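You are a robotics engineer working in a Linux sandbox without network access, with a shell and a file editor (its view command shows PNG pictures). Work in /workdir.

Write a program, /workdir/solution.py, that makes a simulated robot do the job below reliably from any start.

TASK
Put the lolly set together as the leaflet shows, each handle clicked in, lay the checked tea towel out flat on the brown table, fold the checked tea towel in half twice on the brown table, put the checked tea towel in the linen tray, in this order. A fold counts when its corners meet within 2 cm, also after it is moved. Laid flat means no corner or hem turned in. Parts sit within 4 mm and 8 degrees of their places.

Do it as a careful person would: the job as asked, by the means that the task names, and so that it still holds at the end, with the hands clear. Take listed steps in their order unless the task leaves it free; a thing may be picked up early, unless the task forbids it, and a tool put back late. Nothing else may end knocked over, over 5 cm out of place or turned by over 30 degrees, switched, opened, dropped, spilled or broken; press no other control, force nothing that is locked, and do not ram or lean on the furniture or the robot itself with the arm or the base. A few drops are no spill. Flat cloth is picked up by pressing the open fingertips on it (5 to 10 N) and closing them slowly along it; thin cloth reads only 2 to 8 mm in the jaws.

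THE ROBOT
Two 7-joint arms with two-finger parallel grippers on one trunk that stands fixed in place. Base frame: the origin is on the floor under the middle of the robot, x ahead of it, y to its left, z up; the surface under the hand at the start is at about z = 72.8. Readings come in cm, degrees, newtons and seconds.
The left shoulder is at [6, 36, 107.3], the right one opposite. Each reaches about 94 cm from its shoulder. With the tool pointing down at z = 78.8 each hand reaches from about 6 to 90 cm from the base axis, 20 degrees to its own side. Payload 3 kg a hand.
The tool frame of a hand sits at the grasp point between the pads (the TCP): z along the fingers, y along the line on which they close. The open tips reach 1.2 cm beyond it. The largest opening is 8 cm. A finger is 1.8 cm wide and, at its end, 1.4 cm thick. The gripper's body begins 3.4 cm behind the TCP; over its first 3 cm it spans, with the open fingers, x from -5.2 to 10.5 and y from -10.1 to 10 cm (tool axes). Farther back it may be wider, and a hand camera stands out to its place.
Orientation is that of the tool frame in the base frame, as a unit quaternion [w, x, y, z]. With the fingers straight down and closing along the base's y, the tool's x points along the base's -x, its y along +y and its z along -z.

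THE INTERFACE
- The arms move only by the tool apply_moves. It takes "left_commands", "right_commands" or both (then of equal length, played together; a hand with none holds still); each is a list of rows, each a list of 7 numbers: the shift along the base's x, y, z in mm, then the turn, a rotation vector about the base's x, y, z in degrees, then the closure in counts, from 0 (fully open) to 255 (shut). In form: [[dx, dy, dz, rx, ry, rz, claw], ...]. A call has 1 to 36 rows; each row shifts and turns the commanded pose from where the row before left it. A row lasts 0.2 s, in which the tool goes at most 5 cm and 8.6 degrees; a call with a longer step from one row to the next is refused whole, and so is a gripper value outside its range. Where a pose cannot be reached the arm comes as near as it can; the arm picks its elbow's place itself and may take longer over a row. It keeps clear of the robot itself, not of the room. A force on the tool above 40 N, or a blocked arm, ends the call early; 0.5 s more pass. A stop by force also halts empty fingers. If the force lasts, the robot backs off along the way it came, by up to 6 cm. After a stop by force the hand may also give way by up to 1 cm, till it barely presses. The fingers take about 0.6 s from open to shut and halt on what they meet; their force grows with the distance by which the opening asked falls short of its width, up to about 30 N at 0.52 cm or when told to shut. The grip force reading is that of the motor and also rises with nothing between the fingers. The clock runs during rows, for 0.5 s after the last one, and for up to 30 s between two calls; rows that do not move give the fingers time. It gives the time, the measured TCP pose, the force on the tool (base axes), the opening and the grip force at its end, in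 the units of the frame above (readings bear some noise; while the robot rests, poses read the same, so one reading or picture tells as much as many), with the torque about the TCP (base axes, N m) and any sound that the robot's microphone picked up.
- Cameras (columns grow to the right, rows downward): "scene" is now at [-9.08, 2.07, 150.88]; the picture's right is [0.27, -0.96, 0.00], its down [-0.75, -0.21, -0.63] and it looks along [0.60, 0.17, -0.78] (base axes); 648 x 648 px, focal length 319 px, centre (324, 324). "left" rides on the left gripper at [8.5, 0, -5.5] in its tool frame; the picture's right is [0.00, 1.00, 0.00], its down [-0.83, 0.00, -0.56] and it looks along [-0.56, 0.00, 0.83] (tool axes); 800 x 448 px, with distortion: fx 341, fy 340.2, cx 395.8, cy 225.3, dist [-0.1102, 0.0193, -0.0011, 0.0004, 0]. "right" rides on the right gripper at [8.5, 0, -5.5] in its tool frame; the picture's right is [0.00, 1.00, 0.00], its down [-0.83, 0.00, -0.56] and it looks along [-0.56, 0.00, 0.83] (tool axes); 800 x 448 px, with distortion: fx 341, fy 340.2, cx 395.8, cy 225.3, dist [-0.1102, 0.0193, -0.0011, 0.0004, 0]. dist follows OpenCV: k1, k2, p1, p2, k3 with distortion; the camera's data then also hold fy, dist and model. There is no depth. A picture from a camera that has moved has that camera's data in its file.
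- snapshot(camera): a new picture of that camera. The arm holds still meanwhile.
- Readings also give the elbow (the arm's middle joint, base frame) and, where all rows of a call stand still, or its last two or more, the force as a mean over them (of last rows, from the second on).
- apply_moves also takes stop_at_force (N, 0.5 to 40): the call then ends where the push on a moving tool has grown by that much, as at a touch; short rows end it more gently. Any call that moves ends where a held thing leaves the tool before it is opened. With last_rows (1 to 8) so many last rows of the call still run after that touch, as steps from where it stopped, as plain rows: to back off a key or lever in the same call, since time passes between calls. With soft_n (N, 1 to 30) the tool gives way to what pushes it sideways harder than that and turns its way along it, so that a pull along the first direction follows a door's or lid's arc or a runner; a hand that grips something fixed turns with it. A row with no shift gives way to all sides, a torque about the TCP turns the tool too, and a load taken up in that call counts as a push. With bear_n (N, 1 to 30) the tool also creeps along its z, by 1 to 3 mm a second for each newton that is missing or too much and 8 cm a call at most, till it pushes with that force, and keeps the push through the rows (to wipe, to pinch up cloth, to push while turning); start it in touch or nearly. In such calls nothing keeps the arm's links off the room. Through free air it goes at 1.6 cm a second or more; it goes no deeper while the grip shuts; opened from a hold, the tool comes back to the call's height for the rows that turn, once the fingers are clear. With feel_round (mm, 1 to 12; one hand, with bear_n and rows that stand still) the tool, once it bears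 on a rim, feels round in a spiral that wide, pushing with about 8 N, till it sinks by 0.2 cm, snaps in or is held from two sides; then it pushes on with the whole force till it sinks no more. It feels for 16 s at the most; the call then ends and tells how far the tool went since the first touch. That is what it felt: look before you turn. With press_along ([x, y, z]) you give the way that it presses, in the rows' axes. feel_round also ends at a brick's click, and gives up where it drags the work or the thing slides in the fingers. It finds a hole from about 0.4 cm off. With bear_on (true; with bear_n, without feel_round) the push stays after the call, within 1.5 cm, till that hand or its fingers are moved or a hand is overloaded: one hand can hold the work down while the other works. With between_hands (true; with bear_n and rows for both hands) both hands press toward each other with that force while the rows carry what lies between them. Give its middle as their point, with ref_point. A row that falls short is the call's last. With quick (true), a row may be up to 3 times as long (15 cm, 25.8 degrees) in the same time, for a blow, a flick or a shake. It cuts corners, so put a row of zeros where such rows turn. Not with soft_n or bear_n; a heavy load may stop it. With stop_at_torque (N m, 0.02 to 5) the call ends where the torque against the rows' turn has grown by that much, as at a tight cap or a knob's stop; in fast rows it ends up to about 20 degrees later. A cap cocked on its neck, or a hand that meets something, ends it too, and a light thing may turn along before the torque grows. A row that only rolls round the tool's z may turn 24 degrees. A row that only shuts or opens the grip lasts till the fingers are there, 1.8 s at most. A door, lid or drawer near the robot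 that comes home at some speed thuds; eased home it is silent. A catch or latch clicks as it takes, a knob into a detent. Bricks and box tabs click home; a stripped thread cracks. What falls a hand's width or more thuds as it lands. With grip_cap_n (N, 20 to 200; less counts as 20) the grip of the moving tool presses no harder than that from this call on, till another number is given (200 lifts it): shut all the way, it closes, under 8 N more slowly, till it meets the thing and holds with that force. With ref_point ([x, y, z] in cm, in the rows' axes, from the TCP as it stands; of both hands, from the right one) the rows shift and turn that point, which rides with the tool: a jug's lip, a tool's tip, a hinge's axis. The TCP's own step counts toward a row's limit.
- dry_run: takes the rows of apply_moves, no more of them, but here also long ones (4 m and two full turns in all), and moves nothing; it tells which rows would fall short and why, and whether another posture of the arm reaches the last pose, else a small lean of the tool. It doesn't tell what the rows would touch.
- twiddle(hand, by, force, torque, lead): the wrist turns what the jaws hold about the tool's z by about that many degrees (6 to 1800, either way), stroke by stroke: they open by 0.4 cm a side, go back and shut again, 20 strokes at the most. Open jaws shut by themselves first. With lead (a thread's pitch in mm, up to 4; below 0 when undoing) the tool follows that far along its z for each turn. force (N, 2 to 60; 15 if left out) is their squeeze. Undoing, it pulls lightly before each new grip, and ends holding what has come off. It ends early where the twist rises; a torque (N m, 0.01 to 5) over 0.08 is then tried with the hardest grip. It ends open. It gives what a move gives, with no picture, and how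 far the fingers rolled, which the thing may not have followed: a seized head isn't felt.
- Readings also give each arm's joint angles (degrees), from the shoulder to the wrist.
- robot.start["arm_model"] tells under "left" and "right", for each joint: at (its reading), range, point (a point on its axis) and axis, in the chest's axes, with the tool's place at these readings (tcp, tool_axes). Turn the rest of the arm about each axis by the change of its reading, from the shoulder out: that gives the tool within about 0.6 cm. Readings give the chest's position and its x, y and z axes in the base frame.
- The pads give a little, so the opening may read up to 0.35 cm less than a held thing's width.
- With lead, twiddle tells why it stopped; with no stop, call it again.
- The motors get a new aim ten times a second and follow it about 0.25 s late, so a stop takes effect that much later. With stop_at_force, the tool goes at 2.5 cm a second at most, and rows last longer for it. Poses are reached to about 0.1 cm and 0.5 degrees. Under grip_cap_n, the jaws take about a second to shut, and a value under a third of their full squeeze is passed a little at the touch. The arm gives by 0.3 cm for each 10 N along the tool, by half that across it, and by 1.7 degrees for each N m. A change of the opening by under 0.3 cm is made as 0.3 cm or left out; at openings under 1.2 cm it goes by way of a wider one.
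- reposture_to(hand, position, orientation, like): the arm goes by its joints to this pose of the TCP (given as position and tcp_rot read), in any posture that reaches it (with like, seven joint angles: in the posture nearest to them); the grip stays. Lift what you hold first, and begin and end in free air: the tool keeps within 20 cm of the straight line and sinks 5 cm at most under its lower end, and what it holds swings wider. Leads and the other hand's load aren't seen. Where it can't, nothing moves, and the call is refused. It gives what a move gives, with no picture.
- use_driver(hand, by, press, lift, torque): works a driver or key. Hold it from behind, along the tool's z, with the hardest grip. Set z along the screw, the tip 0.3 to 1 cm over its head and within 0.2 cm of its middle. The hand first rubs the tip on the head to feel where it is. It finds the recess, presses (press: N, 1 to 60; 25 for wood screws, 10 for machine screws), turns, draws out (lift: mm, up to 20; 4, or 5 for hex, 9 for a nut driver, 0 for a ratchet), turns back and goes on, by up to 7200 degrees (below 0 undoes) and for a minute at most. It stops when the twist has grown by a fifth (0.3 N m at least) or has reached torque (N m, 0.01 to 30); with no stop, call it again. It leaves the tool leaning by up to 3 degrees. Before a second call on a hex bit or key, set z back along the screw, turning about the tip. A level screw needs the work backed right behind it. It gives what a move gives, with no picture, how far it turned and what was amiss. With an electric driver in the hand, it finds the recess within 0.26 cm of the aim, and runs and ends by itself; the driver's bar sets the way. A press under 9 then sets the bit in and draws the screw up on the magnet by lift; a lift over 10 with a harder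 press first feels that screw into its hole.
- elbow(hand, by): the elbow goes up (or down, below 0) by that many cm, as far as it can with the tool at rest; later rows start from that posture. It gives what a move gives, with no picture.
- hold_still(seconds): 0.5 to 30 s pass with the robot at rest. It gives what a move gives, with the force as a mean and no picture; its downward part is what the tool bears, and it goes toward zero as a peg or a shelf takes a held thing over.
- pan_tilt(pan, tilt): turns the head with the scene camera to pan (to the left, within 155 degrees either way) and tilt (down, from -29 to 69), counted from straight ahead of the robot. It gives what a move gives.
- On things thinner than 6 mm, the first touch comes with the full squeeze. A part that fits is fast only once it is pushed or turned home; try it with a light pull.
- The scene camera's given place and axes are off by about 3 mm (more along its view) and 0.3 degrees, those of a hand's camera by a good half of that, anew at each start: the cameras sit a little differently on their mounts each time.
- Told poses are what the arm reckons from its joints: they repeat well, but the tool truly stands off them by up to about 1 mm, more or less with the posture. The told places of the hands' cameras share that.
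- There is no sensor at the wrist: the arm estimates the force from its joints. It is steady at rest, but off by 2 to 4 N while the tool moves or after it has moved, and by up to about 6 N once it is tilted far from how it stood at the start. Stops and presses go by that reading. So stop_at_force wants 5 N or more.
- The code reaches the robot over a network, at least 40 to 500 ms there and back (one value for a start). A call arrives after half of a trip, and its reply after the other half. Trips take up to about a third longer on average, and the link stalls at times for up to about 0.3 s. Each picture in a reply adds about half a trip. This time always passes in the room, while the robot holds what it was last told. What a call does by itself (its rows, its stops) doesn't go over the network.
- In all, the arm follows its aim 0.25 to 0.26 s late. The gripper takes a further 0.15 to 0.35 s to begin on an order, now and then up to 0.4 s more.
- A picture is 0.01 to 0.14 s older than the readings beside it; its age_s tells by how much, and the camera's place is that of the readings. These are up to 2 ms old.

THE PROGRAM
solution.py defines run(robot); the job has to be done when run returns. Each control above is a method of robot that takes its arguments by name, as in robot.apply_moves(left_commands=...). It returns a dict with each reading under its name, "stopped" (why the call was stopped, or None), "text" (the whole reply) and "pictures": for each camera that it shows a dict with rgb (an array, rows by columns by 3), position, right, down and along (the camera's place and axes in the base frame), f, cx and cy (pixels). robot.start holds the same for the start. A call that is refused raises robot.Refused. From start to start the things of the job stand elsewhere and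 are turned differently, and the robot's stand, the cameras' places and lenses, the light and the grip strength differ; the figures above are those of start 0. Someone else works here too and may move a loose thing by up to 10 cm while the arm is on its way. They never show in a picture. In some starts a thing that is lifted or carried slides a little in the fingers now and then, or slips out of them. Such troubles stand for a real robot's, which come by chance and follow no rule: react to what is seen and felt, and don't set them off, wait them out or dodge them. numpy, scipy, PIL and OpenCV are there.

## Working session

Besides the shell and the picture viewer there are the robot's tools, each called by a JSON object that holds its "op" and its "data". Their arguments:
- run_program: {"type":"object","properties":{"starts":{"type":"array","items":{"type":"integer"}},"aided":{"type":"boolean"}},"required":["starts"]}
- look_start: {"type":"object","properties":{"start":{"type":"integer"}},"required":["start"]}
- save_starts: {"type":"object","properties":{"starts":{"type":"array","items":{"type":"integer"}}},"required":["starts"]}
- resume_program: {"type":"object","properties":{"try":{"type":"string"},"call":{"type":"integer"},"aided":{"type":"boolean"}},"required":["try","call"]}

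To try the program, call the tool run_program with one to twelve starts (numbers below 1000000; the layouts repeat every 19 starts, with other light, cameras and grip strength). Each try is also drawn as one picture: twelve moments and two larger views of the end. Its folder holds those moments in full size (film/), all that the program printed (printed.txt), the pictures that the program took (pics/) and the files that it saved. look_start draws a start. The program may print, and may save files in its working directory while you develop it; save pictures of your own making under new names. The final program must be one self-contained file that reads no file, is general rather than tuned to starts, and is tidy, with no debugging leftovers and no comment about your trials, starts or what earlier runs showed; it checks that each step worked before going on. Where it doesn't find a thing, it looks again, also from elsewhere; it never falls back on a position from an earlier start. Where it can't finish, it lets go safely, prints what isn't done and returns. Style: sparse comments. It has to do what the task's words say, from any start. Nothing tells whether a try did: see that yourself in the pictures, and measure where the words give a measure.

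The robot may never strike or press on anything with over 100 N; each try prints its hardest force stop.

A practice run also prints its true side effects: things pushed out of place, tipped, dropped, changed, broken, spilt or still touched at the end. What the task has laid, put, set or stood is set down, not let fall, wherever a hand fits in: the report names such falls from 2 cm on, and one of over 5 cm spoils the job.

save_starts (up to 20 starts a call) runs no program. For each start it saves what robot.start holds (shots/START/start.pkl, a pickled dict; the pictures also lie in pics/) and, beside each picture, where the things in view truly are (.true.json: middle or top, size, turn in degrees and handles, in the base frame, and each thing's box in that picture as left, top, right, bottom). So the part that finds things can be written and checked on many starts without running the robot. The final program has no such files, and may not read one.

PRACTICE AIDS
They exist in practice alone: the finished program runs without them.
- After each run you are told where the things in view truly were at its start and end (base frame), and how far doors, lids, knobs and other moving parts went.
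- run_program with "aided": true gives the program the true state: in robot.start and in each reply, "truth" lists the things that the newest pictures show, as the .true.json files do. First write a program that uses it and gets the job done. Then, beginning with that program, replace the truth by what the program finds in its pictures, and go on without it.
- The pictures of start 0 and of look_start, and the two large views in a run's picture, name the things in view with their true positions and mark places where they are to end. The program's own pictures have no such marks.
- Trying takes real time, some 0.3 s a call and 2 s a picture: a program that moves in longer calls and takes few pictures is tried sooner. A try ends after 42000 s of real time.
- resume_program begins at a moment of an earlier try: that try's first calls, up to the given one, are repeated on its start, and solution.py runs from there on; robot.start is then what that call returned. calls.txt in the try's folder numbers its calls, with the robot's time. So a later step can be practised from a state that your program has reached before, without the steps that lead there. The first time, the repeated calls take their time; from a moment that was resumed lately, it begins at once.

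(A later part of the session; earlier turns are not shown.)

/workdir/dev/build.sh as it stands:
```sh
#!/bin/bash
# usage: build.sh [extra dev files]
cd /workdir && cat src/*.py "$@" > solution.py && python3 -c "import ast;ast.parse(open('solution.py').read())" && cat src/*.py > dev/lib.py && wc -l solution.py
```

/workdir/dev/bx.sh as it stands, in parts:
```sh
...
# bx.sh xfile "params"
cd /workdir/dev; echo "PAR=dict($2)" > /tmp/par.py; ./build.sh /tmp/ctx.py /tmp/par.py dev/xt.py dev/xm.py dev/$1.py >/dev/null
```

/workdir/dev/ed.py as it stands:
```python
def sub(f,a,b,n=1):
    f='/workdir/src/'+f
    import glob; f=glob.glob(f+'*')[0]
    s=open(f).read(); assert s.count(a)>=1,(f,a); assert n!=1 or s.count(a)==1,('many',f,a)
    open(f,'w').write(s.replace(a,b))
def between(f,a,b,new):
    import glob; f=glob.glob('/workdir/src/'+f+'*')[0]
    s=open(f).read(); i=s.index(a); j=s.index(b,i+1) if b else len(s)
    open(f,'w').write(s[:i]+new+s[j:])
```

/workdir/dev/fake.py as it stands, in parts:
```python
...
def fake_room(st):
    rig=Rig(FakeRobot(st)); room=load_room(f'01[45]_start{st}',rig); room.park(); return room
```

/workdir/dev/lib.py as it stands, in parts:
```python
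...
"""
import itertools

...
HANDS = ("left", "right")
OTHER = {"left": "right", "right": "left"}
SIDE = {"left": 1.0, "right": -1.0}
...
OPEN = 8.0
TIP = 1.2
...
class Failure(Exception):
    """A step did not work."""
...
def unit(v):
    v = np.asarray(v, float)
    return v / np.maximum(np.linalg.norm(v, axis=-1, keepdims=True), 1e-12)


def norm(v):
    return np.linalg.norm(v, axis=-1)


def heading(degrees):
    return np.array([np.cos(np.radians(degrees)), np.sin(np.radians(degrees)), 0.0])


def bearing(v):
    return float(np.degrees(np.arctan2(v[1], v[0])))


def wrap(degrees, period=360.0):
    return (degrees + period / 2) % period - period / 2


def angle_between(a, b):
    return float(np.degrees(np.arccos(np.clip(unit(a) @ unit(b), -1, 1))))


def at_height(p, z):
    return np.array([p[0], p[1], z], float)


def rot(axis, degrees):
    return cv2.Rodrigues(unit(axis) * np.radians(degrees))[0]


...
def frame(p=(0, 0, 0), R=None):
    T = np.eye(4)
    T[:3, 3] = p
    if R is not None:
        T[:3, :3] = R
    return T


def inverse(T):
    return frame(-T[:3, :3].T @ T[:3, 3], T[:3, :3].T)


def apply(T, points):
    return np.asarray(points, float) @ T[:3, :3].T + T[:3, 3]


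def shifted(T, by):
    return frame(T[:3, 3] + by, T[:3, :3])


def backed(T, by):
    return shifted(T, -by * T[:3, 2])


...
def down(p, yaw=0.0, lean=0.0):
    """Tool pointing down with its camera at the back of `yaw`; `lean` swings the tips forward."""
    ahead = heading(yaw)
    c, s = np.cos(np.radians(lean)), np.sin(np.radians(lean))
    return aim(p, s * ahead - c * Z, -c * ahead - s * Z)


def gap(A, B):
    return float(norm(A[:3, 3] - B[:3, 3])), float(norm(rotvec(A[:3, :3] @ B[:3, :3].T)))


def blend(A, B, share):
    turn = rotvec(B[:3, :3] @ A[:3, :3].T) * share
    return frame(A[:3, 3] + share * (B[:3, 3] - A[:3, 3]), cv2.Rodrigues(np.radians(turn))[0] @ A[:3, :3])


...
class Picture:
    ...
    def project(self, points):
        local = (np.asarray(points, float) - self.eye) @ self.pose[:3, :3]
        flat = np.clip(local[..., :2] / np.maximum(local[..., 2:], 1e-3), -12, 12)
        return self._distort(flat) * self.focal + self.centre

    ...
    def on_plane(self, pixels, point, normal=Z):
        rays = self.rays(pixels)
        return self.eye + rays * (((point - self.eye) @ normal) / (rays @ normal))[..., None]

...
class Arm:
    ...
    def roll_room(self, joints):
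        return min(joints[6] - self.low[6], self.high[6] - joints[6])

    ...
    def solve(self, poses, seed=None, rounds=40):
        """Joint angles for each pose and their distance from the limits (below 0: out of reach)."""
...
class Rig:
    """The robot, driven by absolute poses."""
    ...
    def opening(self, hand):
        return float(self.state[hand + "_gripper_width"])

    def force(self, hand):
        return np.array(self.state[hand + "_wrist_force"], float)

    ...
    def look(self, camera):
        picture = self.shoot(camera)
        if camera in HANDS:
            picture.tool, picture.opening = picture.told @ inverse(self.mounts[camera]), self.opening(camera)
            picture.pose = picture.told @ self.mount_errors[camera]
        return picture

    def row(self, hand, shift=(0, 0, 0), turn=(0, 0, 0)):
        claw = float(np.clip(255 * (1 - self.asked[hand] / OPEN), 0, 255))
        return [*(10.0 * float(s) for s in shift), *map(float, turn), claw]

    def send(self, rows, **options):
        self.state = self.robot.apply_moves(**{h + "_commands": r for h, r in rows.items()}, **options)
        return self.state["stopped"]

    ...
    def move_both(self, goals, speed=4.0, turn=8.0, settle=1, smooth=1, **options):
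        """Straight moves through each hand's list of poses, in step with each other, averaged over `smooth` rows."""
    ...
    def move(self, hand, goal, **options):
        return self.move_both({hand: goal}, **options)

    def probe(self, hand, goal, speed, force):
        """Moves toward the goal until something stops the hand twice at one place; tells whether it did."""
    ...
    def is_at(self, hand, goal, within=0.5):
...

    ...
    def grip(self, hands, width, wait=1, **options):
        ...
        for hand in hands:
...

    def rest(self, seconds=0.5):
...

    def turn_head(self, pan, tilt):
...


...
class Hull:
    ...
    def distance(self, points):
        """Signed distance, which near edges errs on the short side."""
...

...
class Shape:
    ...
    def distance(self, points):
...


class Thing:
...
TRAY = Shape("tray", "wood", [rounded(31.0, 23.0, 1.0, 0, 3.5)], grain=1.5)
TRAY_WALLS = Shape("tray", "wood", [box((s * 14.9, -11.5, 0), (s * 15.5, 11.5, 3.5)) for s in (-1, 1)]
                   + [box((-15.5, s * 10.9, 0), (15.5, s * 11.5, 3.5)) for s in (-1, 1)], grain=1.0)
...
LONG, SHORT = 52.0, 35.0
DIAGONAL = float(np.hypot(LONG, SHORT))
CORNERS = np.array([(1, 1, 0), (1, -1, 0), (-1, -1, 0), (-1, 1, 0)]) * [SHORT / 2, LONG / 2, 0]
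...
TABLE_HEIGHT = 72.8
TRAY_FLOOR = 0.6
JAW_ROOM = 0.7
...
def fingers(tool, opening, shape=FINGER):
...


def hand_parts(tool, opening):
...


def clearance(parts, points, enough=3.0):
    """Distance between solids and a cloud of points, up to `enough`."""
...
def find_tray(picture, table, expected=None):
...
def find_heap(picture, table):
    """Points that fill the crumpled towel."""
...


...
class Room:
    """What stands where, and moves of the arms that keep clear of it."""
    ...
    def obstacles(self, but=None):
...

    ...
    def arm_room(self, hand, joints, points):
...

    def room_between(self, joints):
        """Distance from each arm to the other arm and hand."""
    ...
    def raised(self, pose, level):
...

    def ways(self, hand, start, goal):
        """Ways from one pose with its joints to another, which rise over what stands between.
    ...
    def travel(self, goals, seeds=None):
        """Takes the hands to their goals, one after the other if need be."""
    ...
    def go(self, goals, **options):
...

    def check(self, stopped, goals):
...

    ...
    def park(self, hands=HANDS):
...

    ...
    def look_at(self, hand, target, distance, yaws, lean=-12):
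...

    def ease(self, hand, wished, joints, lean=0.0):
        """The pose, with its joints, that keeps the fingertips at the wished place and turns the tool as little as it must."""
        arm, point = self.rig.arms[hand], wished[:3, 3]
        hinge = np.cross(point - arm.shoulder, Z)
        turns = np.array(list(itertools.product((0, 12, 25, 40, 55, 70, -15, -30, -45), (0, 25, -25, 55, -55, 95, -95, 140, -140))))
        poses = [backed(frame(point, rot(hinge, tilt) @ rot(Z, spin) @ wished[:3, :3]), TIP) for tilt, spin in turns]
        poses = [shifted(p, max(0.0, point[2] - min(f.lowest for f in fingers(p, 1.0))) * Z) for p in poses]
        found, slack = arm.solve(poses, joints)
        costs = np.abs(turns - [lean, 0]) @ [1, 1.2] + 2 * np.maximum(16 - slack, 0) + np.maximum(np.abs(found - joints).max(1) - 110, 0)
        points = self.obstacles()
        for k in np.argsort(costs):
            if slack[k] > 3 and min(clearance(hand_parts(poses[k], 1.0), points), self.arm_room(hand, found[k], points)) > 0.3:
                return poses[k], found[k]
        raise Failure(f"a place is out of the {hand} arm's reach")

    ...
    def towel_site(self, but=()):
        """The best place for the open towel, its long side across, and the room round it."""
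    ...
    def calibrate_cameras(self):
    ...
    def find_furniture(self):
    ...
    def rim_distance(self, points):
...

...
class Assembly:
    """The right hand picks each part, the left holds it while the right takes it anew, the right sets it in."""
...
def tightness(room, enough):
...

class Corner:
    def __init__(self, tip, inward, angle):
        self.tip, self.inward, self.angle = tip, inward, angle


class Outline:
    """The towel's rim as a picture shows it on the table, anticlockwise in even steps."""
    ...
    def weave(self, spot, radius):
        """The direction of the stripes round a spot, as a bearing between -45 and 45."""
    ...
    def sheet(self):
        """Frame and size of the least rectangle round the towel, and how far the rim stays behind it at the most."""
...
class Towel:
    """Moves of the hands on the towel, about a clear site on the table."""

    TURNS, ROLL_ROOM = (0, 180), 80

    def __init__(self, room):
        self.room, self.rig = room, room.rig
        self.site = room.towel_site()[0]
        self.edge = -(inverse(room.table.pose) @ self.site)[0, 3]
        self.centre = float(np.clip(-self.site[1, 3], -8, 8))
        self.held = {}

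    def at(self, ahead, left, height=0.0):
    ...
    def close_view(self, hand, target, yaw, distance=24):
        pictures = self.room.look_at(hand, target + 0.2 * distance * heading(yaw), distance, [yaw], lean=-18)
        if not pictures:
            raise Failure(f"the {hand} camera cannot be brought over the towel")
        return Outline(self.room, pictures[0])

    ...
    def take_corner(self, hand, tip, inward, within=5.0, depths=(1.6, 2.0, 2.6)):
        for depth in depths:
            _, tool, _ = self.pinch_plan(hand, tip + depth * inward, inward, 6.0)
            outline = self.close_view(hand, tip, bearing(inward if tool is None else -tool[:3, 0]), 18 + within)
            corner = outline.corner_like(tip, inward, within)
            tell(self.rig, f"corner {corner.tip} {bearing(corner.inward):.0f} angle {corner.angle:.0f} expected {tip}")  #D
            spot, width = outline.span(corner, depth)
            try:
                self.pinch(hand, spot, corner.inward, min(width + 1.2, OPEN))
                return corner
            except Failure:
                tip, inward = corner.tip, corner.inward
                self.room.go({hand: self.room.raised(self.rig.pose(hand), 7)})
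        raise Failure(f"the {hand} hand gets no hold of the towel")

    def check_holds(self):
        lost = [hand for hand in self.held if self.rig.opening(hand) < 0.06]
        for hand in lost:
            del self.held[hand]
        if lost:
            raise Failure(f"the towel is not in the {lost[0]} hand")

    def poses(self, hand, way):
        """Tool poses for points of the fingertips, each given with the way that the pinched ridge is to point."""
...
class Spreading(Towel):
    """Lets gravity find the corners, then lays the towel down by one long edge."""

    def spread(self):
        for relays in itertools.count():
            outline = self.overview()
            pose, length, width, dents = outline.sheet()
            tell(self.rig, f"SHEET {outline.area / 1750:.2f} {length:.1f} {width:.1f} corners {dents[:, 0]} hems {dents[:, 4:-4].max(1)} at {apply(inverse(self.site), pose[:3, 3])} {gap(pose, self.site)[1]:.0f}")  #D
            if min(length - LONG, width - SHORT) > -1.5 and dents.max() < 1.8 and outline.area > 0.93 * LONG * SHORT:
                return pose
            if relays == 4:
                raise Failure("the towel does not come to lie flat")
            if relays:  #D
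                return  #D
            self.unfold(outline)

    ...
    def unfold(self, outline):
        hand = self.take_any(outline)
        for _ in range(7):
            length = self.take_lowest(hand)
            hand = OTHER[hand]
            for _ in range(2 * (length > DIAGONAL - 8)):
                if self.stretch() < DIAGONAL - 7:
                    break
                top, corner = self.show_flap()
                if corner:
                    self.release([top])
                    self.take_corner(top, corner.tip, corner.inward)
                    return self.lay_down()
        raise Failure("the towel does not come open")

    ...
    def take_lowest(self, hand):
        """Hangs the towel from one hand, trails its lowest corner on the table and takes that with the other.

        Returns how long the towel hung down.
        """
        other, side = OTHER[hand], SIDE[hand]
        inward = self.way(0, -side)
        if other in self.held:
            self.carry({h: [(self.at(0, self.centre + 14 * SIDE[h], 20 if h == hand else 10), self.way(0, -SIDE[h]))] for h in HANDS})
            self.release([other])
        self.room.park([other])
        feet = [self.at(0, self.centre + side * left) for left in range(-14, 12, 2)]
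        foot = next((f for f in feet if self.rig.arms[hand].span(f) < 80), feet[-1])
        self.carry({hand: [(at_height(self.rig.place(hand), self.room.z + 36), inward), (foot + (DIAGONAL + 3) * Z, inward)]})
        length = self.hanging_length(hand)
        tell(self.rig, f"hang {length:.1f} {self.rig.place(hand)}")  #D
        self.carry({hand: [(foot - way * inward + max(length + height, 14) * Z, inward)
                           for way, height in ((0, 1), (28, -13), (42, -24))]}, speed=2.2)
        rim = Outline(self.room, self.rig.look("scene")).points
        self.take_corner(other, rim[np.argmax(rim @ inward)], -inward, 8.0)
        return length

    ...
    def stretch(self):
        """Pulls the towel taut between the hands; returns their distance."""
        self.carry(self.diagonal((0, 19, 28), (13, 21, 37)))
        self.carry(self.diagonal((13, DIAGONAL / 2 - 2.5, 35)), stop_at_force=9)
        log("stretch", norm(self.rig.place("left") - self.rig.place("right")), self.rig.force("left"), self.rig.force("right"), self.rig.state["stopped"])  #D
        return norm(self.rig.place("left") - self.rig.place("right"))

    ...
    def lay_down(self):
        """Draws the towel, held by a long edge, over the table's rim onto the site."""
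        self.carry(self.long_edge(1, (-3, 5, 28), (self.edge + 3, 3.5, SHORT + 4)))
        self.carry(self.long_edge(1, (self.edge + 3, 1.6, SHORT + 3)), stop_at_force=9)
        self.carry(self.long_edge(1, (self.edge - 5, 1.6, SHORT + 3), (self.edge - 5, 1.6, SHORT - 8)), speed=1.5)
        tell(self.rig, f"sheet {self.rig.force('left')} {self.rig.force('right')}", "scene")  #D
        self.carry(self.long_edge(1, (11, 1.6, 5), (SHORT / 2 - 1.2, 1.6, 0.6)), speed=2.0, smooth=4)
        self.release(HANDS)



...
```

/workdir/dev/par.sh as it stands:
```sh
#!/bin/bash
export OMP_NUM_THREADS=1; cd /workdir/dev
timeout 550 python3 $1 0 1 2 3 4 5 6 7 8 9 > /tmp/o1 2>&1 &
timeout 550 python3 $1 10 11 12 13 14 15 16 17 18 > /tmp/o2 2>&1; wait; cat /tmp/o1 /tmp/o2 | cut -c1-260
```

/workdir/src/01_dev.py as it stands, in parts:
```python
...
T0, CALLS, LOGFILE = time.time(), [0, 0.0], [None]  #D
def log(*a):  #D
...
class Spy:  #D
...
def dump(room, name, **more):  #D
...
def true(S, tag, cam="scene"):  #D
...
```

View /workdir/dev/a.png

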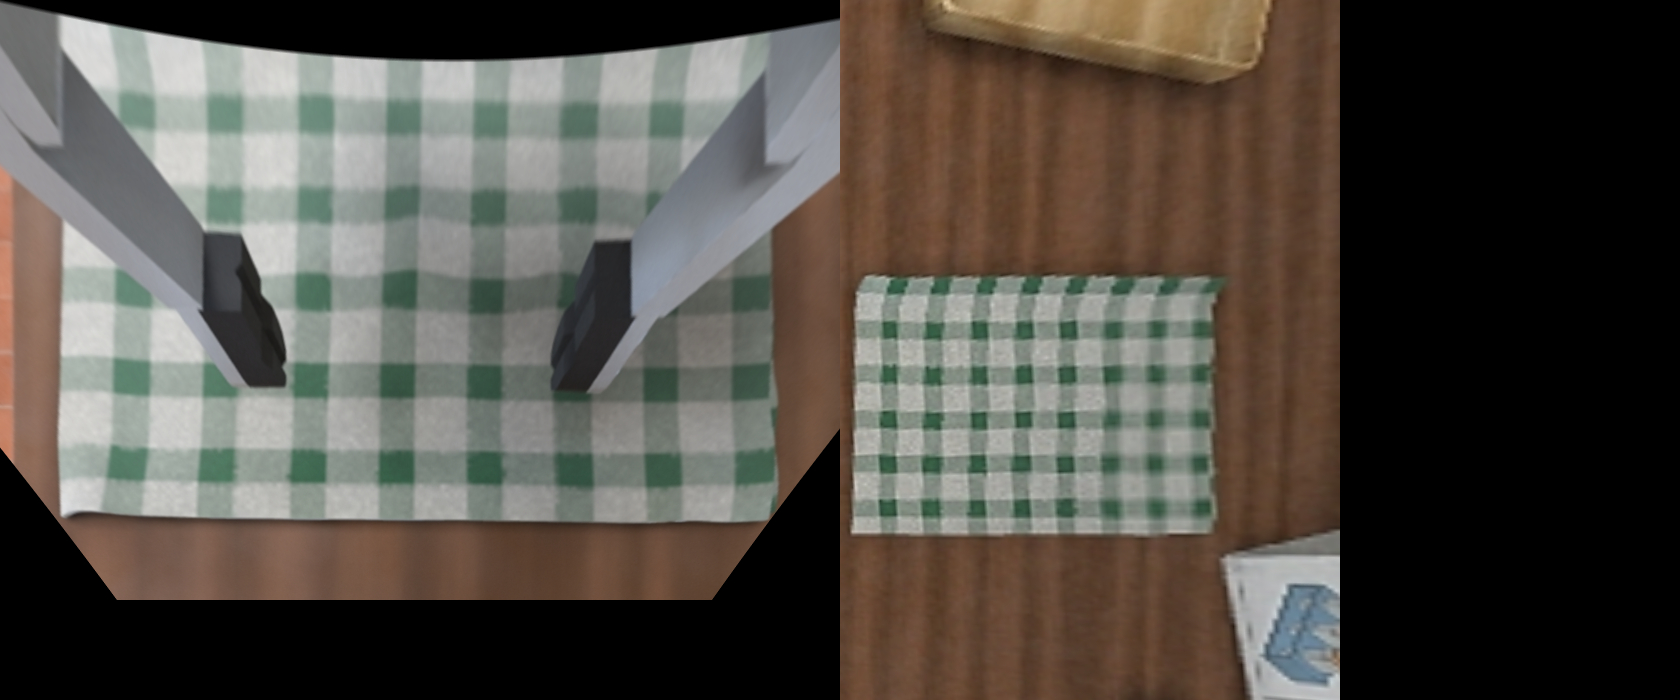

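```bash
cd /workdir && mkdir -p old && cp src/3*.py old/ && cat > src/32_towel.py <<'E'
# ---------------------------------------------------------------- handling the towel

class Stance:
    """How a hand stands on the towel to pinch up a ridge."""

    def __init__(self, cost, tool, joints, turn):
        self.cost, self.tool, self.joints, self.turn = cost, tool, joints, turn


class Towel:
    """Moves of the hands on the towel, about a clear site on the table.

    A grip is a spot, the way that the pinched ridge runs from it and the opening of the jaws.
    """

    ROLL_ROOM = 80

    def __init__(self, room):
        self.room, self.rig = room, room.rig
        self.site = room.towel_site()[0]
        self.edge = -(inverse(room.table.pose) @ self.site)[0, 3]
        self.centre = float(np.clip(-self.site[1, 3], -8, 8))
        self.held = {}

    def at(self, ahead, left, height=0.0):
        return apply(self.site, [ahead, left, height])

    def way(self, ahead, left):
        return self.site[:3, :3] @ unit([ahead, left, 0])

    def tips(self, hand):
        return backed(self.rig.pose(hand), -TIP)[:3, 3]

    def overview(self):
        self.room.park()
        for turn in (0, 25, -25):
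            self.rig.turn_head(bearing(self.at(9, 0)) + turn, 50)
            picture = self.rig.look("scene")
            self.room.heap = find_heap(picture, self.room.table)
            with contextlib.suppress(Failure):
                return Outline(self.room, picture)
        raise Failure("the towel is not on the table")

    def close_view(self, hand, target, inward, distance, height=0.2):
        stances = self.stances(hand, target + 2 * inward, inward, 6.0)
        yaw = bearing(inward) + (stances[0].turn if stances else 0)
        pictures = self.room.look_at(hand, target + 0.2 * distance * heading(yaw), distance, [yaw], lean=-18)
        if not pictures:
            raise Failure(f"the {hand} camera cannot be brought over the towel")
        return Outline(self.room, pictures[0], height)

    def stances(self, hand, spot, ridge, width):
        room, arm, options = self.room, self.rig.arms[hand], list(itertools.product((0, 180), (0, 12, -12, 24, -24, 35, -35)))
        tools = [backed(down(spot, bearing(ridge) + turn, lean), TIP) for turn, lean in options]
        tools = [shifted(tool, (room.z - fingers(tool, width)[0].lowest) * Z) for tool in tools]
        joints, slack = arm.solve(tools)
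        slack = np.minimum(slack, arm.solve([shifted(tool, 6 * Z) for tool in tools], joints)[1])
        points, found = room.obstacles(), []
        for (turn, lean), tool, q, spare in zip(options, tools, joints, slack):
            if spare > 4:
                parts = hand_parts(tool, width)
                free = min(clearance(parts, points), room.arm_room(hand, q, points), parts[-1].lowest - room.z - 1)
                cost = abs(lean) / 40 + turn / 900 + max(20 - spare, 0) / 20 + max(self.ROLL_ROOM - arm.roll_room(q), 0) / 50
                found.append(Stance(cost + tightness(free, 1.0), tool, q, turn))
        return sorted((s for s in found if s.cost < np.inf), key=lambda s: s.cost)

    def pinch_plan(self, grips):
        """The cost of the best stances for some grips, and those stances."""
        best = np.inf, None
        for stances in itertools.product(*(self.stances(hand, *grip) for hand, grip in grips.items())):
            cost, plan = sum(s.cost for s in stances), dict(zip(grips, stances))
            if cost < best[0]:
                cost += tightness(self.room.room_between({h: plan[h].joints if h in plan else self.rig.joints(h) for h in HANDS}) - 1, 1.0)
                best = min(best, (cost, plan), key=lambda b: b[0])
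        return best

    def pinch(self, grips):
        room, rig, (_, plan) = self.room, self.rig, self.pinch_plan(grips)
        if plan is None:
            raise Failure("the hands cannot get at the towel")
        rig.asked.update({hand: grip[2] for hand, grip in grips.items()})
        room.travel({h: shifted(s.tool, 5 * Z) for h, s in plan.items()}, {h: s.joints for h, s in plan.items()})
        rig.move_both({h: shifted(s.tool, 1.3 * Z) for h, s in plan.items()}, speed=0.5, settle=0, stop_at_force=7)
        for hand, stance in plan.items():
            rig.probe(hand, shifted(stance.tool, -0.6 * Z), 0.16, 6)
        touched = np.array([rig.place(h)[2] - s.tool[2, 3] for h, s in plan.items()])  #D
        rows = {hand: [] for hand in plan}
        for share, hand in itertools.product([1, 1, *np.linspace(1, 0, int(2 * max(rig.asked[h] for h in plan)) + 2), 0, 0], plan):
            rig.asked[hand] = share * grips[hand][2]
            rows[hand].append(rig.row(hand))
        if rig.send(rows, bear_n=5, press_along=[0, 0, -1]):
            log("   SPIKE", rig.state["stopped"][:80])  #D
            rig.grip(plan, 0.0)
        rig.move_both({hand: shifted(rig.pose(hand), 0.8 * Z) for hand in plan})
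        log("pinch", *plan, "w", np.array([g[2] for g in grips.values()]), "touch", touched, "lean", [(round(angle_between(s.tool[:3, 2], -Z)), s.turn) for s in plan.values()], [rig.opening(h) for h in plan])  #D
        self.held.update({hand: stance.turn for hand, stance in plan.items()})
        self.check_holds()

    def check_holds(self):
        lost = [hand for hand in self.held if self.rig.opening(hand) < 0.06]
        for hand in lost:
            del self.held[hand]
        if lost:
            raise Failure(f"the towel is not in the {lost[0]} hand")

    def track(self, hand, way, turn, joints):
        """Tool poses for points of the fingertips, each given with the way that the pinched ridge is to run."""
        stances = []
        for point, ridge in way:
            wished = down(point, bearing(ridge) + turn)
            tool, joints = self.room.ease(hand, wished, joints)
            stances.append(Stance(gap(tool, wished)[1] / 40, tool, joints, turn))
        return stances

    def carry(self, ways, speed=3.0, smooth=6, **options):
        goals = {h: [s.tool for s in self.track(h, way, self.held[h], self.rig.joints(h))] for h, way in ways.items()}
        stopped = self.rig.move_both(goals, speed=speed, smooth=smooth, **options)
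        self.check_holds()
        if not (stopped and options):
            self.room.check(stopped, {})
            self.room.go({hand: poses[-1] for hand, poses in goals.items() if not self.rig.is_at(hand, poses[-1])})

    def release(self, hands, width=6.0):
        hands = list(hands)
        self.rig.grip(hands, width, wait=3)
        for hand in hands:
            self.held.pop(hand, None)
        self.room.go({hand: shifted(backed(self.rig.pose(hand), 2), 4 * Z) for hand in hands}, speed=1.5)

    def put_down(self):
        """Lowers onto the table whatever the hands still hold of the towel."""
        for ahead in (4, 0, 8):
            with contextlib.suppress(Failure):
                self.check_holds()
                if self.held:
                    lefts = {h: -8 + 9 * SIDE[h] * (len(self.held) - 1) for h in self.held}
                    self.room.park(set(HANDS) - set(self.held))
                    self.carry({h: [(self.at(ahead, left, height), self.way(0, -SIDE[h]))
                                    for height in (max(self.tips(h)[2] - self.room.z, 38), 4)] for h, left in lefts.items()}, speed=2.0)
                break
        self.release(self.held) if self.held else None

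    def middle_grips(self, corners, width, depth):
        """Both ways to give the hands the middles of two opposite sides."""
        ends = (corners[::2] + corners[1::2]) / 2
        line = unit(ends[1] - ends[0])
        grips = [(ends[0] + depth * line, line, width), (ends[1] - depth * line, -line, width)]
        return [dict(zip(HANDS, order)) for order in (grips, grips[::-1])]

    def measure(self, corners, height=0.2):
        """Looks closely at the corners, two with each hand; returns where they are and how much each lacks of its tip."""
        grips = min(self.middle_grips(corners, 6.0, 0.0), key=lambda g: self.pinch_plan(g)[0])
        inwards = unit(unit(np.roll(corners, 1, 0) - corners) + unit(np.roll(corners, -1, 0) - corners))
        found, lacks = corners.copy(), np.zeros(4)
        for hand, (middle, line, _) in sorted(grips.items(), key=lambda item: -item[1][0][0]):
            outline = self.close_view(hand, middle, line, 0.55 * norm(corners[0] - corners[1]), height)
            for k in np.argsort(norm(corners - middle))[:2]:
                found[k] = outline.square(outline.corner_like(corners[k], inwards[k], 6.0).tip, inwards[k])
                lacks[k] = -outline.reach(found[k], inwards[k])
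        true(self, f"measured {' '.join('%.1f,%.1f' % tuple(p[:2]) for p in apply(inverse(self.site), found))} sides {sides_of(found)} lacks {lacks} |")  #D
        return found, lacks


class Spreading(Towel):
    """Lets gravity find the corners, then lays the towel down by one long edge."""

    def spread(self):
        """Returns the corners of the towel once it lies flat."""
        relays, side = 0, 1
        for _ in range(12):
            outline = self.overview()
            pose, length, width, dents = outline.sheet()
            corners, share = apply(pose, np.sign(CORNERS) * [width / 2, length / 2, 0]), outline.area / (LONG * SHORT)
            true(self, f"SHEET {share:.2f} {length:.1f} {width:.1f} corners {dents[:, 0]} hems {dents[:, 4:-4].max(1)} at {apply(inverse(self.site), pose[:3, 3])[:2]} {gap(pose, self.site)[1]:.0f} |", None)  #D
            try:
                across = gap(pose, self.site)[1] < 35
                if across and share > 0.9 and dents[:, 0].max() < 2.8 and dents[:, 4:-4].max() < 1.8:
                    self.smooth(corners)
                    corners, lacks = self.measure(corners)
                    if lacks.max() < 0.8 and np.abs(sides_of(corners) - [LONG, SHORT] * 2).max() < 1.3:
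                        return corners
                    dents[:, 0] = lacks
                if across and share > 0.65 and length > LONG - 8 and relays < 3:
                    relays, side = relays + 1, 1 if dents[:2, 0].max() + 1.5 * side < dents[2:, 0].max() else -1
                    self.relay(corners, side)
                else:
                    relays, side = 0, 1
                    self.unfold(outline)
            except Failure as trouble:
                true(self, f"TROUBLE {trouble}")  #D
                self.put_down()
        raise Failure("the towel does not come to lie flat")

    def take_corner(self, hand, tip, inward, within):
        for depth in (1.6, 2.0, 2.6):
            outline = self.close_view(hand, tip, inward, 18 + within)
            corner = outline.corner_like(tip, inward, within)
            true(self, f"corner {hand} {apply(inverse(self.site), corner.tip)[:2]} {bearing(corner.inward):.0f} angle {corner.angle:.0f} off {norm(corner.tip - tip):.1f} |", None)  #D
            spot, width = outline.span(corner, depth)
            others = set(self.held)
            try:
                return self.pinch({hand: (spot, corner.inward, min(width + 1.2, OPEN))})
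            except Failure:
                if set(self.held) != others:
                    raise
                tip, inward = corner.tip, corner.inward
                self.room.go({hand: self.room.raised(self.rig.pose(hand), 7)})
        raise Failure(f"the {hand} hand gets no hold of the towel")

    def unfold(self, outline):
        hand = self.take_any(outline)
        for _ in range(7):
            length = self.take_lowest(hand)
            hand = OTHER[hand]
            if length > DIAGONAL - 8 and self.stretch() > DIAGONAL - 7:
                hand = self.show_flaps()
                self.release([hand])
                self.take_corner(hand, self.at(self.edge + 29, self.centre / 2 + 10.5 * SIDE[hand]), self.way(-1, 0), 9.0)
                return self.lay_away()
        raise Failure("the towel does not come open")

    def take_any(self, outline):
        plans = [(self.pinch_plan({hand: (c.tip + 2 * c.inward, c.inward, OPEN)})[0] + abs(c.angle - 80) / 60, hand, c)
                 for c in outline.corners(150) for hand in HANDS]
        for _, hand, corner in sorted(plans, key=lambda plan: plan[0])[:3]:
            with contextlib.suppress(Failure):
                self.room.park([OTHER[hand]])
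                self.take_corner(hand, corner.tip, corner.inward, 7.0)
                return hand
        raise Failure("no corner of the towel can be taken")

    def take_lowest(self, hand):
        """Hangs the towel from one hand, trails its lowest corner on the table and takes that with the other.

        Returns how long the towel hung down.
        """
        other, side = OTHER[hand], SIDE[hand]
        inward = self.way(0, -side)
        if other in self.held:
            self.carry({h: [(self.at(0, self.centre + 14 * SIDE[h], 20 if h == hand else 10), self.way(0, -SIDE[h]))] for h in HANDS})
            self.release([other])
        self.room.park([other])
        feet = [self.at(0, self.centre + side * left) for left in range(-14, 12, 2)]
        foot = next((f for f in feet if self.rig.arms[hand].span(f) < 80), feet[-1])
        self.carry({hand: [(at_height(self.rig.place(hand), self.room.z + 36), inward), (foot + (DIAGONAL + 3) * Z, inward)]})
        length = self.hanging_length(hand)
        true(self, f"hang {length:.1f} |", None)  #D
        self.carry({hand: [(foot - way * inward + max(length + height, 14) * Z, inward)
                           for way, height in ((0, 1), (28, -13), (42, -24))]}, speed=2.2)
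        rim = Outline(self.room, self.rig.look("scene")).points
        self.take_corner(other, rim[np.argmax(rim @ inward)], -inward, 8.0)
        return length

    def hanging_length(self, hand):
        picture, top = self.rig.look("scene"), self.rig.place(hand)
        try:
            rim = Outline(self.room, picture).points
        except Failure:
            return DIAGONAL / 2
        heights = picture.on_plane(picture.project(rim), top, unit(at_height(top - picture.eye, 0)))[:, 2]
        return float(np.clip(top[2] - TIP - heights.min(), DIAGONAL / 2, DIAGONAL - 1))

    def diagonal(self, *stops):
        return {h: [(self.at(ahead, self.centre / 2 + SIDE[h] * half, height), self.way(0, -SIDE[h])) for ahead, half, height in stops]
                for h in HANDS}

    def stretch(self):
        """Pulls the towel taut between the hands; returns their distance."""
        self.carry(self.diagonal((0, 19, 28), (13, 21, 37)))
        self.carry(self.diagonal((13, DIAGONAL / 2 - 2.5, 35)), stop_at_force=9)
        log("stretch", norm(self.tips("left") - self.tips("right")), self.rig.force("left"), self.rig.force("right"), bool(self.rig.state["stopped"]))  #D
        return norm(self.tips("left") - self.tips("right"))

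    def show_flaps(self):
        """Trails the free corners of the diagonally held towel on the table; returns the hand next to the upper one."""
        self.carry(self.diagonal((11, 27, 29), (-1, 27, 23), (self.edge + 5, 27, 9), (self.edge + 4, 25, 5)), speed=2.0)
        outline = Outline(self.room, self.rig.look("scene"))
        slant = wrap(outline.weave(self.at(self.edge + 13, self.centre / 2), 5) - bearing(self.way(1, 0)), 90)
        true(self, f"flaps {slant:.0f} |", None)  #D
        return "left" if slant < 0 else "right"

    def relay(self, corners, side):
        """Lifts the towel by its far (1) or its near (-1) edge and lays it down afresh."""
        for hand, corner in zip(HANDS, corners[::side]):
            self.take_corner(hand, corner, self.way(-side, -SIDE[hand]), 9.0)
        (self.lay_away if side > 0 else self.lay_toward)()

    def long_edge(self, side, *stops):
        return {h: [(self.at(ahead, SIDE[h] * (LONG / 2 - slack), height), self.way(-side, -SIDE[h])) for ahead, slack, height in stops]
                for h in HANDS}

    def lay_away(self):
        """Draws the towel, held by a long edge, over the table's rim onto the site."""
        self.carry(self.long_edge(1, (-3, 6, 28), (self.edge + 3, 5, SHORT + 4)))
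        slack = self.tauten(1, self.edge + 3)
        self.carry(self.long_edge(1, (self.edge - 6, slack, SHORT + 3)), speed=1.5)
        self.rig.rest(2.0)
        self.carry(self.long_edge(1, (self.edge - 6, slack, SHORT - 8)), speed=1.5)
        true(self, "sheet |")  #D
        self.carry(self.long_edge(1, (11, slack, 5), (SHORT / 2 - 1.0, slack, 0.6)), speed=2.0, smooth=4)
        self.release(HANDS)

    def lay_toward(self):
        self.carry(self.long_edge(-1, (-12, 4, 10), (17, 4, SHORT + 3)))
        slack = self.tauten(-1, 19)
        self.rig.rest(2.0)
        true(self, "sheet |")  #D
        self.carry(self.long_edge(-1, (21, slack, SHORT + 1), (14, slack, SHORT - 5), (-11, slack, 6), (1.2 - SHORT / 2, slack, 0.6)),
                   speed=1.6, smooth=4)
        self.release(HANDS)

    def tauten(self, side, ahead):
        """Pulls the held long edge straight; returns how far each hand then is inside its end."""
        for _ in range(3):
            before = norm(self.tips("left") - self.tips("right"))
            self.carry(self.long_edge(side, (ahead, 1.2, SHORT + 3)), stop_at_force=8)
            apart = norm(self.tips("left") - self.tips("right"))
            log("   taut", apart, self.rig.force("left"), self.rig.force("right"), bool(self.rig.state["stopped"]))  #D
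            if not self.rig.state["stopped"] or apart < before + 0.5:
                break
        return (LONG - apart) / 2 + 0.2 * bool(self.rig.state["stopped"])

    def smooth(self, corners):
        """Presses the creases that pinches leave out of the corners."""
        room, rig = self.room, self.rig
        for hand, tip in zip(HANDS + HANDS[::-1], corners):
            inward = self.way(*-np.sign(apply(inverse(self.site), tip))[:2])
            _, plan = self.pinch_plan({hand: (tip + 2 * inward, inward, 4.0)})
            for depth, rig.asked[hand] in ((2.0, 3.6), (0.0, 1.3)) * bool(plan):
                tool = shifted(plan[hand].tool, depth * inward)
                room.travel({hand: shifted(tool, 4 * Z)}, {hand: plan[hand].joints})
                rig.move(hand, shifted(tool, 1.5 * Z), speed=0.5, settle=0)
                rig.probe(hand, shifted(tool, -0.4 * Z), 0.2, 7)
                rig.move(hand, shifted(tool, 4 * Z), speed=1.5)


E
cat > src/34_fold.py <<'E'
class Folding(Towel):
    """Folds by lifting the towel at both ends of its middle line and laying it down to one side."""

    ROLL_ROOM = 20

    def crease(self, place, half, *stops):
        """Ways for hands that hold a crease along the y of a place."""
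        return {h: [(apply(place, [ahead, SIDE[h] * half, height]), -SIDE[h] * place[:3, 1]) for ahead, height in stops] for h in HANDS}

    def between(self, spots):
        """The place on the table under the middle of the hands' spots, and half their distance."""
        across = at_height(spots["left"] - spots["right"], 0)
        return frame(at_height(spots["right"] + across / 2, self.room.z), rot(Z, bearing(across) - 90)), norm(across) / 2

    def strain(self, ways, plan):
        """How awkward it is for the arms to follow their ways from given stances."""
        try:
            tracks = [self.track(h, ways[h], plan[h].turn, plan[h].joints) for h in HANDS]
        except Failure:
            return np.inf
        return max(left.cost + right.cost + tightness(self.room.room_between({"left": left.joints, "right": right.joints}) - 1, 3.0)
                   for left, right in zip(*tracks))

    def stroke_off(self, way, stroke, width):
        """Opens the jaws on the move, so that the rear fingers lay the pinched ridges flat."""
        rows = {hand: [] for hand in HANDS}
        for share, hand in itertools.product((0.25, 0.5, 0.75, 1, 1, 1), HANDS):
            self.rig.asked[hand] = share * width
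            rows[hand].append(self.rig.row(hand, stroke / 12 * way))
        self.rig.send(rows)
        self.held.clear()
        self.rig.move_both({h: [shifted(self.rig.pose(h), stroke / 2 * way + rise * Z) for rise in (1, 7)] for h in HANDS}, speed=1.0)

    def fold_once(self, corners):
        """Folds the flat towel onto the right half of the site; returns the corners of the result."""
        drop, options = LONG / 2 - 2.5, []
        for grips in self.middle_grips(corners, 6.5, 1.3):
            cost, plan = self.pinch_plan(grips)
            start, half = self.between({hand: grip[0] for hand, grip in grips.items()})
            toward = np.sign(start[:3, 0] @ self.way(0, 1))
            for left, turn in itertools.product((2, 6), (0, 12)) if plan else ():
                goal = self.site @ frame((0, left, 0), rot(Z, toward * (90 - turn)))
                top = shifted(goal, -toward * (1.15 * drop + 4) * goal[:3, 0])
                legs = [self.crease(blend(start, top, share), half, (0, height)) for share, height in ((0, 7), (0.5, drop), (1, drop + 4))]
                lift, lay = joined(*legs), self.crease(goal, half, (-toward * drop / 1.5, drop / 1.75), (-3 * toward, 2.5), (0, 1))
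                options.append((cost + self.strain(joined(lift, lay), plan) + left / 10 + turn / 20, grips, lift, lay, goal, toward))
        log("fold options", np.array([o[0] for o in options]))  #D
        cost, *choice = min(options, key=lambda option: option[0], default=[np.inf])
        if cost == np.inf:
            raise Failure("the arms cannot fold the towel where it lies")
        grips, lift, lay, goal, toward = choice
        self.pinch(grips)
        self.carry(lift, speed=2.0, smooth=3)
        self.rig.rest(2.0)
        errs(self, "up 1")  #D
        self.carry(lay, speed=2.0, smooth=3)
        self.stroke_off(toward * goal[:3, 0], 6.0, 6.0)
        return apply(goal, (np.sign(CORNERS) * [LONG / 4, SHORT / 2, 0] + [2.5 - LONG / 4, 0, 0]) * [toward, toward, 1])

    def check_half(self, corners):
        corners, lacks = self.measure(corners, 0.4)
        errs(self, "FOLD1", None)  #D
        if np.abs(sides_of(corners) - [SHORT, LONG / 2] * 2).max() > 2.5:
            raise Failure("the first fold is askew")
        return corners

    def second_grips(self, corners):
        return min(self.middle_grips(corners, OPEN, 1.6), key=lambda grips: self.pinch_plan(grips)[0])

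    def fold_again(self, corners):
        """Folds a second time, over the table's rim, and leaves the opened jaws round the pinched ridges."""
        self.pinch(self.second_grips(corners))
        place, half = self.between({hand: self.tips(hand) for hand in HANDS})
        rim = -apply(inverse(self.room.table.pose), place[:3, 3])[0]
        self.carry(self.crease(place, half, (0, 5), (0, QUARTER_DROP + 3), (rim - 7, QUARTER_DROP + 3)), speed=2.0, smooth=3)
        self.rig.rest(2.0)
        errs(self, "up 2", "right"); self.rig.look("scene")  #D
        self.carry(self.crease(place, half, (rim - 7, 5)), speed=2.0, smooth=2)
        self.carry(self.crease(place, half, (rim + 19, 2.5), (rim + 22, 1)), speed=2.0, smooth=3)
        self.rig.grip(HANDS, 2.8, wait=2)
        self.rig.rest(3.0)
        errs(self, "FOLD2", "right"); self.rig.look("scene")  #D

    def tray_ways(self, place, half):
        """Ways into the tray at a place, in which the hems come down inside its near wall, and on along its floor."""
        hang = TRAY_FLOOR + QUARTER_DROP
        return (self.crease(place, half, (-4, hang + 6)), self.crease(place, half, (-5, hang + 1.5), (-9.2, hang + 1)),
                self.crease(place, half, (-5, hang - 1.5), (5, TRAY_FLOOR + 3), (7, TRAY_FLOOR + 1)))

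    def berth(self, corners):
        """The place for the tray beside the towel at which both hands reach into it best; its x runs across the tray."""
        room, arms, now, options = self.room, self.rig.arms, self.room.tray.pose, []
        points = np.vstack([room.obstacles(room.tray), np.linspace(corners, np.roll(corners, 1, 0), 12).reshape(-1, 3)])
        points, plan = points[points[:, 2] < room.z + 2], self.pinch_plan(self.second_grips(corners))[1]
        for ahead, left, turn in itertools.product(range(13, 36, 2), range(10, 50, 2), range(-20, 91, 10)):
            place = self.site @ frame((self.edge + ahead, left, 0), rot(Z, turn))
            pose = place @ frame(R=rot(Z, 90))
            if room.rim_distance(apply(pose, TRAY.corners)).min() > 0 and TRAY.hulls[0].distance(apply(inverse(pose), points)).min() > 3:
                lacks = np.maximum([arms[h].span(apply(place, [[-9, 11 * SIDE[h], 0], [7, 11 * SIDE[h], 0]])) - 72 for h in HANDS], 0)
                away = abs(wrap(bearing(pose[:3, 0]) - bearing(now[:3, 0]), 180)) + norm(pose[:3, 3] - now[:3, 3])
                options.append(((lacks ** 2).sum() / 100 + away / 300 + (turn / 80) ** 2, place))
        options = [(cost + self.strain(joined(*self.tray_ways(place, 11)[::2]), plan), place)
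                   for cost, place in sorted(options, key=lambda option: option[0])[:12] if plan]
        cost, place = min(options, key=lambda option: option[0], default=(np.inf, None))
        if cost == np.inf:
            raise Failure("there is no place for the tray within both arms' reach")
        log("berth", cost, apply(inverse(self.site), place[:3, 3])[:2], round(gap(place, self.site)[1]))  #D
        return place

    def lay_in(self, berth):
        """Shuts the jaws on the ridges again and lays the folded towel in the tray."""
        tray = min((self.room.tray.pose @ frame(R=rot(Z, quarter)) for quarter in (90, -90)), key=lambda place: gap(place, berth)[1])
        self.rig.grip(HANDS, 0.0, wait=3)
        self.check_holds()
        place, half = self.between({hand: self.tips(hand) for hand in HANDS})
        over, inside, along = self.tray_ways(tray, half)
        self.carry(joined(self.crease(place, half, (0, 8), (0, QUARTER_DROP + 6.5)), over), speed=2.0, smooth=3)
        self.rig.rest(2.0)
        self.carry(inside, speed=1.0, smooth=2)
        self.rig.rest(1.0)
        errs(self, "inside", "right"); self.rig.look("scene")  #D
        self.carry(along, speed=4.0, smooth=1)
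        errs(self, "laid", "right")  #D
        self.stroke_off(tray[:3, 0], 0.5, 3.0)
        errs(self, "TRAY", "right"); self.rig.look("left")  #D


def joined(*ways):
    return {hand: [stop for way in ways for stop in way[hand]] for hand in HANDS}


E
cat > src/36_stow.py <<'E'
# ---------------------------------------------------------------- the tray

def locate_tray(room):
    room.park()
    for turn in (0, -15, 15):
        room.rig.turn_head(turn + (40 if room.tray is None else bearing(room.tray.pose[:3, 3])), 50)
        tray = find_tray(room.rig.look("scene"), room.table, room.tray)
        if tray:
            room.tray = Thing(TRAY_WALLS, tray.pose)
            log("tray", tray.pose[:3, 3], bearing(tray.pose[:3, 0]), [(t.get("centre"), t.get("yaw")) for t in room.rig.robot.truth if "tray" in t["name"]])  #D
            return tray.pose
    raise Failure("the tray is not to be seen")


def slide_tray(room, goal):
    """Takes a wall of the tray with the left hand and slides the tray to the goal."""
    rig, arm = room.rig, room.rig.arms["left"]
    for _ in range(4):
        now = room.tray.pose
        goal = min((goal @ frame(R=rot(Z, half)) for half in (0, 180)), key=lambda p: gap(p, now)[1])
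        if gap(now, goal)[0] < 1.5 and gap(now, goal)[1] < 5:
            return
        way, options = [blend(now, goal, share) for share in np.linspace(0, 1, 9)], []
        walls = (0, 15.2), (90, 11.2), (180, 15.2), (270, 11.2)
        for (turn, reach), along, flip, lean in itertools.product(walls, (0, 5, -5), (90, -90), (0, 15, -15)):
            hold = down(rot(Z, turn) @ [reach, along, 3.2], turn + flip, lean)
            joints, slack = arm.solve([pose @ hold for pose in way])
            if slack.min() > 4 and np.abs(np.diff(joints, axis=0)).max() < 45:
                options.append((reach / 4 + abs(along) / 5 + abs(lean) / 15 + max(25 - slack.min(), 0) / 5, hold, joints[0]))
        if not options:
            raise Failure("the tray is out of reach")
        _, hold, joints = min(options, key=lambda option: option[0])
        rig.asked["left"] = 3.2
        room.travel({"left": shifted(now @ hold, 5 * Z)}, {"left": joints})
        if not rig.probe("left", now @ hold, 0.5, 8) and rig.grip("left", 0.0, wait=2, grip_cap_n=200) > 0.15:
            log("wall", hold[:3, 3], rig.opening("left"), rig.state["left_finger_force"])  #D
            rig.move("left", [pose @ hold for pose in way[1:]], speed=1.2, turn=3.5, smooth=3)
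            log("slid", rig.force("left"), rig.opening("left"), rig.state["stopped"])  #D
            room.tray.pose = rig.pose("left") @ inverse(hold)
        rig.grip("left", 3.2, wait=2)
        room.go({"left": room.raised(rig.pose("left"), 8)}, speed=2.0)
        locate_tray(room)
    raise Failure("the tray does not go where it should")


E
cat > src/90_run.py <<'E'
# ---------------------------------------------------------------- the job

def put_towel_away(room):
    home = locate_tray(room)
    room.rig.grip(HANDS, 6.0, grip_cap_n=200)
    for _ in range(3):
        corners = Spreading(room).spread()
        folding = Folding(room)
        try:
            corners = folding.check_half(folding.fold_once(corners))
            berth = folding.berth(corners)
            room.park()
            slide_tray(room, berth @ frame(R=rot(Z, 90)))
            folding.fold_again(folding.check_half(corners))
            folding.lay_in(berth)
            return
        except Failure as trouble:
            true(folding, f"TROUBLE {trouble}")  #D
            folding.put_down()
        finally:
            room.park()
            slide_tray(room, home)
            errs(folding, "END")  #D
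    raise Failure("the towel is not neatly folded in the tray")


def run(robot):
    robot = Spy(robot)  #D
    room = Room(Rig(robot))
    room.go({h: shifted(room.rig.pose(h), [-4, 0, 10]) for h in HANDS})
    room.park()
    room.calibrate_cameras()
    room.find_furniture()
    try:
        Assembly(room).run()
        room.park()
        dump(room, f'room{CALLS[0]}.pkl'); log("ASSEMBLED")  #D
        put_towel_away(room)
    except Failure as trouble:
        print("Not done:", trouble)
    room.park()
E
cat >> src/01_dev.py <<'E'
def errs(S, tag, cam="scene"):  #D
    cam and S.rig.look(cam); t = [t for t in S.rig.robot.truth if t["name"] == "checked tea towel"]  #D
    if not t: return log(tag, "unseen", [S.rig.opening(h) for h in HANDS])  #D
    c = apply(inverse(S.site), np.array(t[0]["own_corners"]))  #D
    near = ["%d%d:%.1f(%.1f,%.1f,%.1f)" % (i, j, norm(c[i] - c[j]), *(c[j] - c[i])) for i, j in itertools.combinations(range(4), 2) if norm(c[i] - c[j]) < 9]  #D
    log(tag, " ".join("%.1f,%.1f,%.1f" % tuple(p) for p in c), *(near if len(near) < 3 else ["max %.1f" % norm(c[:, None] - c).max()]), [S.rig.opening(h) for h in HANDS])  #D
E
cd dev; cat > e.py <<'E'
from ed import *
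sub('00','import itertools','import contextlib\nimport itertools')
sub('30','''class Corner:''','''def sides_of(corners):
    return norm(np.roll(corners, -1, 0) - corners)


class Corner:''')
sub('18','def ease(self, hand, wished, joints, lean=0.0):','def ease(self, hand, wished, joints):')
sub('18','np.abs(turns - [lean, 0])','np.abs(turns)')
sub('12','TRAY_FLOOR = 0.6','QUARTER_DROP = 14.5\nTRAY_FLOOR = 0.6')
E
python3 e.py; ./build.sh
cat > m15.py <<'E'
from fake import *
lib.LOGFILE[0]=open('/dev/null','w')
lib.tell=lib.true=lib.errs=lambda *a:None
class O:
    def __init__(s,*a): pass
    def corner_like(s,tip,inward,w): return Corner(tip,inward,90)
    def span(s,c,d): return c.tip+d*c.inward,5
    def square(s,t,i): return t
    def reach(s,t,i): return 0
lib.Outline=O
def pr(s,h,g,*a): s.move(h,g); return False
Rig.probe=pr
lib.locate_tray=lambda room:room.park()
for st in map(int,sys.argv[1:]):
    t0=time.time()
    room=fake_room(st); room.loose=[]; rig=room.rig; rig.robot.floor={h:.2 for h in HANDS}
    if room.towel_site()[1]<2: room.stand=None
    room.tray=Thing(TRAY_WALLS,room.tray.pose); home=room.tray.pose
    S=Folding(room); out=[]
    lib.log=lambda *a: out.append(' '.join(str(np.round(x,1) if not isinstance(x,(str,list)) else x) for x in a)) if a[0] in('fold options','berth','travel') else None
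    pinch=S.pinch; carry=S.carry
    rb=lambda:room.room_between({x:rig.joints(x) for x in HANDS})
    ln=lambda:'/'.join(f'{angle_between(rig.pose(h)[:3,2],-Z):.0f}' for h in HANDS)
    def p2(g):
        pinch(g); out.append(f'P{[S.held[h] for h in HANDS]}{ln()}<{rb():.0f}>')
    def c2(*a,**k):
        carry(*a,**k); out.append((ln() if ln()!='0/0' else '')+(f'<{rb():.0f}>' if rb()<4 else '.'))
    S.pinch=p2; S.carry=c2
    try:
        c,_=Spreading(room).measure(apply(S.site,CORNERS))
        c=S.check_half(S.fold_once(c)); b=S.berth(c); room.park(); slide_tray(room,b@frame(R=rot(Z,90)))
        S.fold_again(S.check_half(c)); S.lay_in(b); room.park(); slide_tray(room,home)
    except Failure as e: out.append('FAIL '+str(e))
    print(st,S.site[:2,3].round(),' '.join(out),round(time.time()-t0),flush=True)
E
./par.sh m15.py
```

```text
2471 solution.py
0 [53. 20.] fold options [1.9 2.5 2.3 2.9 inf inf inf 5.5] P[0, 0]0/0<3> 12/0<3> <3> travel ['right'] 0.0 [['right'], ['right']] FAIL there is no clear way for the arms 6
1 [66.  0.] fold options [inf inf inf inf] FAIL the arms cannot fold the towel where it lies 3
2 [58.  1.] fold options [1.6 inf inf 2.6 inf inf inf inf] P[0, 0]0/0<2> 55/0<4> <2> travel ['right'] -0.3 [['right']] FAIL there is no clear way for the arms 6
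3 [61. 12.] fold options [inf inf inf inf inf inf inf inf] FAIL the arms cannot fold the towel where it lies 4
4 [60. -2.] fold options [inf inf inf inf inf inf inf inf] FAIL the arms cannot fold the towel where it lies 3
5 [55.  0.] fold options [inf inf inf inf inf 0.9 inf 1.2] P[0, 0]0/0<9> <3> . berth 0.4 [-10.5  28. ] 0 P[0, 0]0/0<9> 15/15<1> 15/0. . . <4> . 13
6 [55. 23.] fold options [inf inf inf inf] FAIL the arms cannot fold the towel where it lies 3
7 [ 64. -13.] fold options [inf inf inf inf] FAIL the arms cannot fold the towel where it lies 3
8 [57. -2.] fold options [1.8 inf inf 2.6 inf inf inf inf] travel ['left', 'right'] 2.1 [['left'], ['right'], ['left']] P[0, 0]0/0<2> 55/0<4> <1> FAIL the left camera cannot be brought over the towel 6
9 [48. -5.] fold options [1.7 1.9 2.4 2.2 inf inf inf inf] travel ['left', 'right'] 3.0 [['left'], ['right'], ['left']] P[0, 0]0/0<6> 40/15<3> . berth 0.3 [ 0. 30.] 10 P[0, 0]0/0<9> 0/45<1> 0/45<1> . . 15/0. . 14
10 [55. 31.] fold options [inf inf inf inf] FAIL the arms cannot fold the towel where it lies 3
11 [52. 12.] fold options [0.8 1.4 0.9 1.5 inf inf inf inf] P[0, 0]0/0<5> 25/0. . berth 0.9 [-4. 24.] 0 P[0, 0]0/0<9> 0/15. 0/15. . 15/0. 30/0. . 13
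12 [ 65. -12.] fold options [inf inf inf inf] FAIL the arms cannot fold the towel where it lies 3
13 [60. 12.] fold options [inf inf inf inf inf inf inf inf] FAIL the arms cannot fold the towel where it lies 4
14 [ 62. -15.] fold options [inf inf inf inf] FAIL the arms cannot fold the towel where it lies 3
15 [67. -6.] fold options [inf inf inf inf] FAIL the arms cannot fold the towel where it lies 3
16 [66.  2.] fold options [inf inf inf inf] FAIL the arms cannot fold the towel where it lies 3
17 [59. 19.] fold options [inf inf inf inf] FAIL the arms cannot fold the towel where it lies 3
18 [ 62. -18.] fold options [inf inf inf inf] FAIL the arms cannot fold the towel where it lies 3
```

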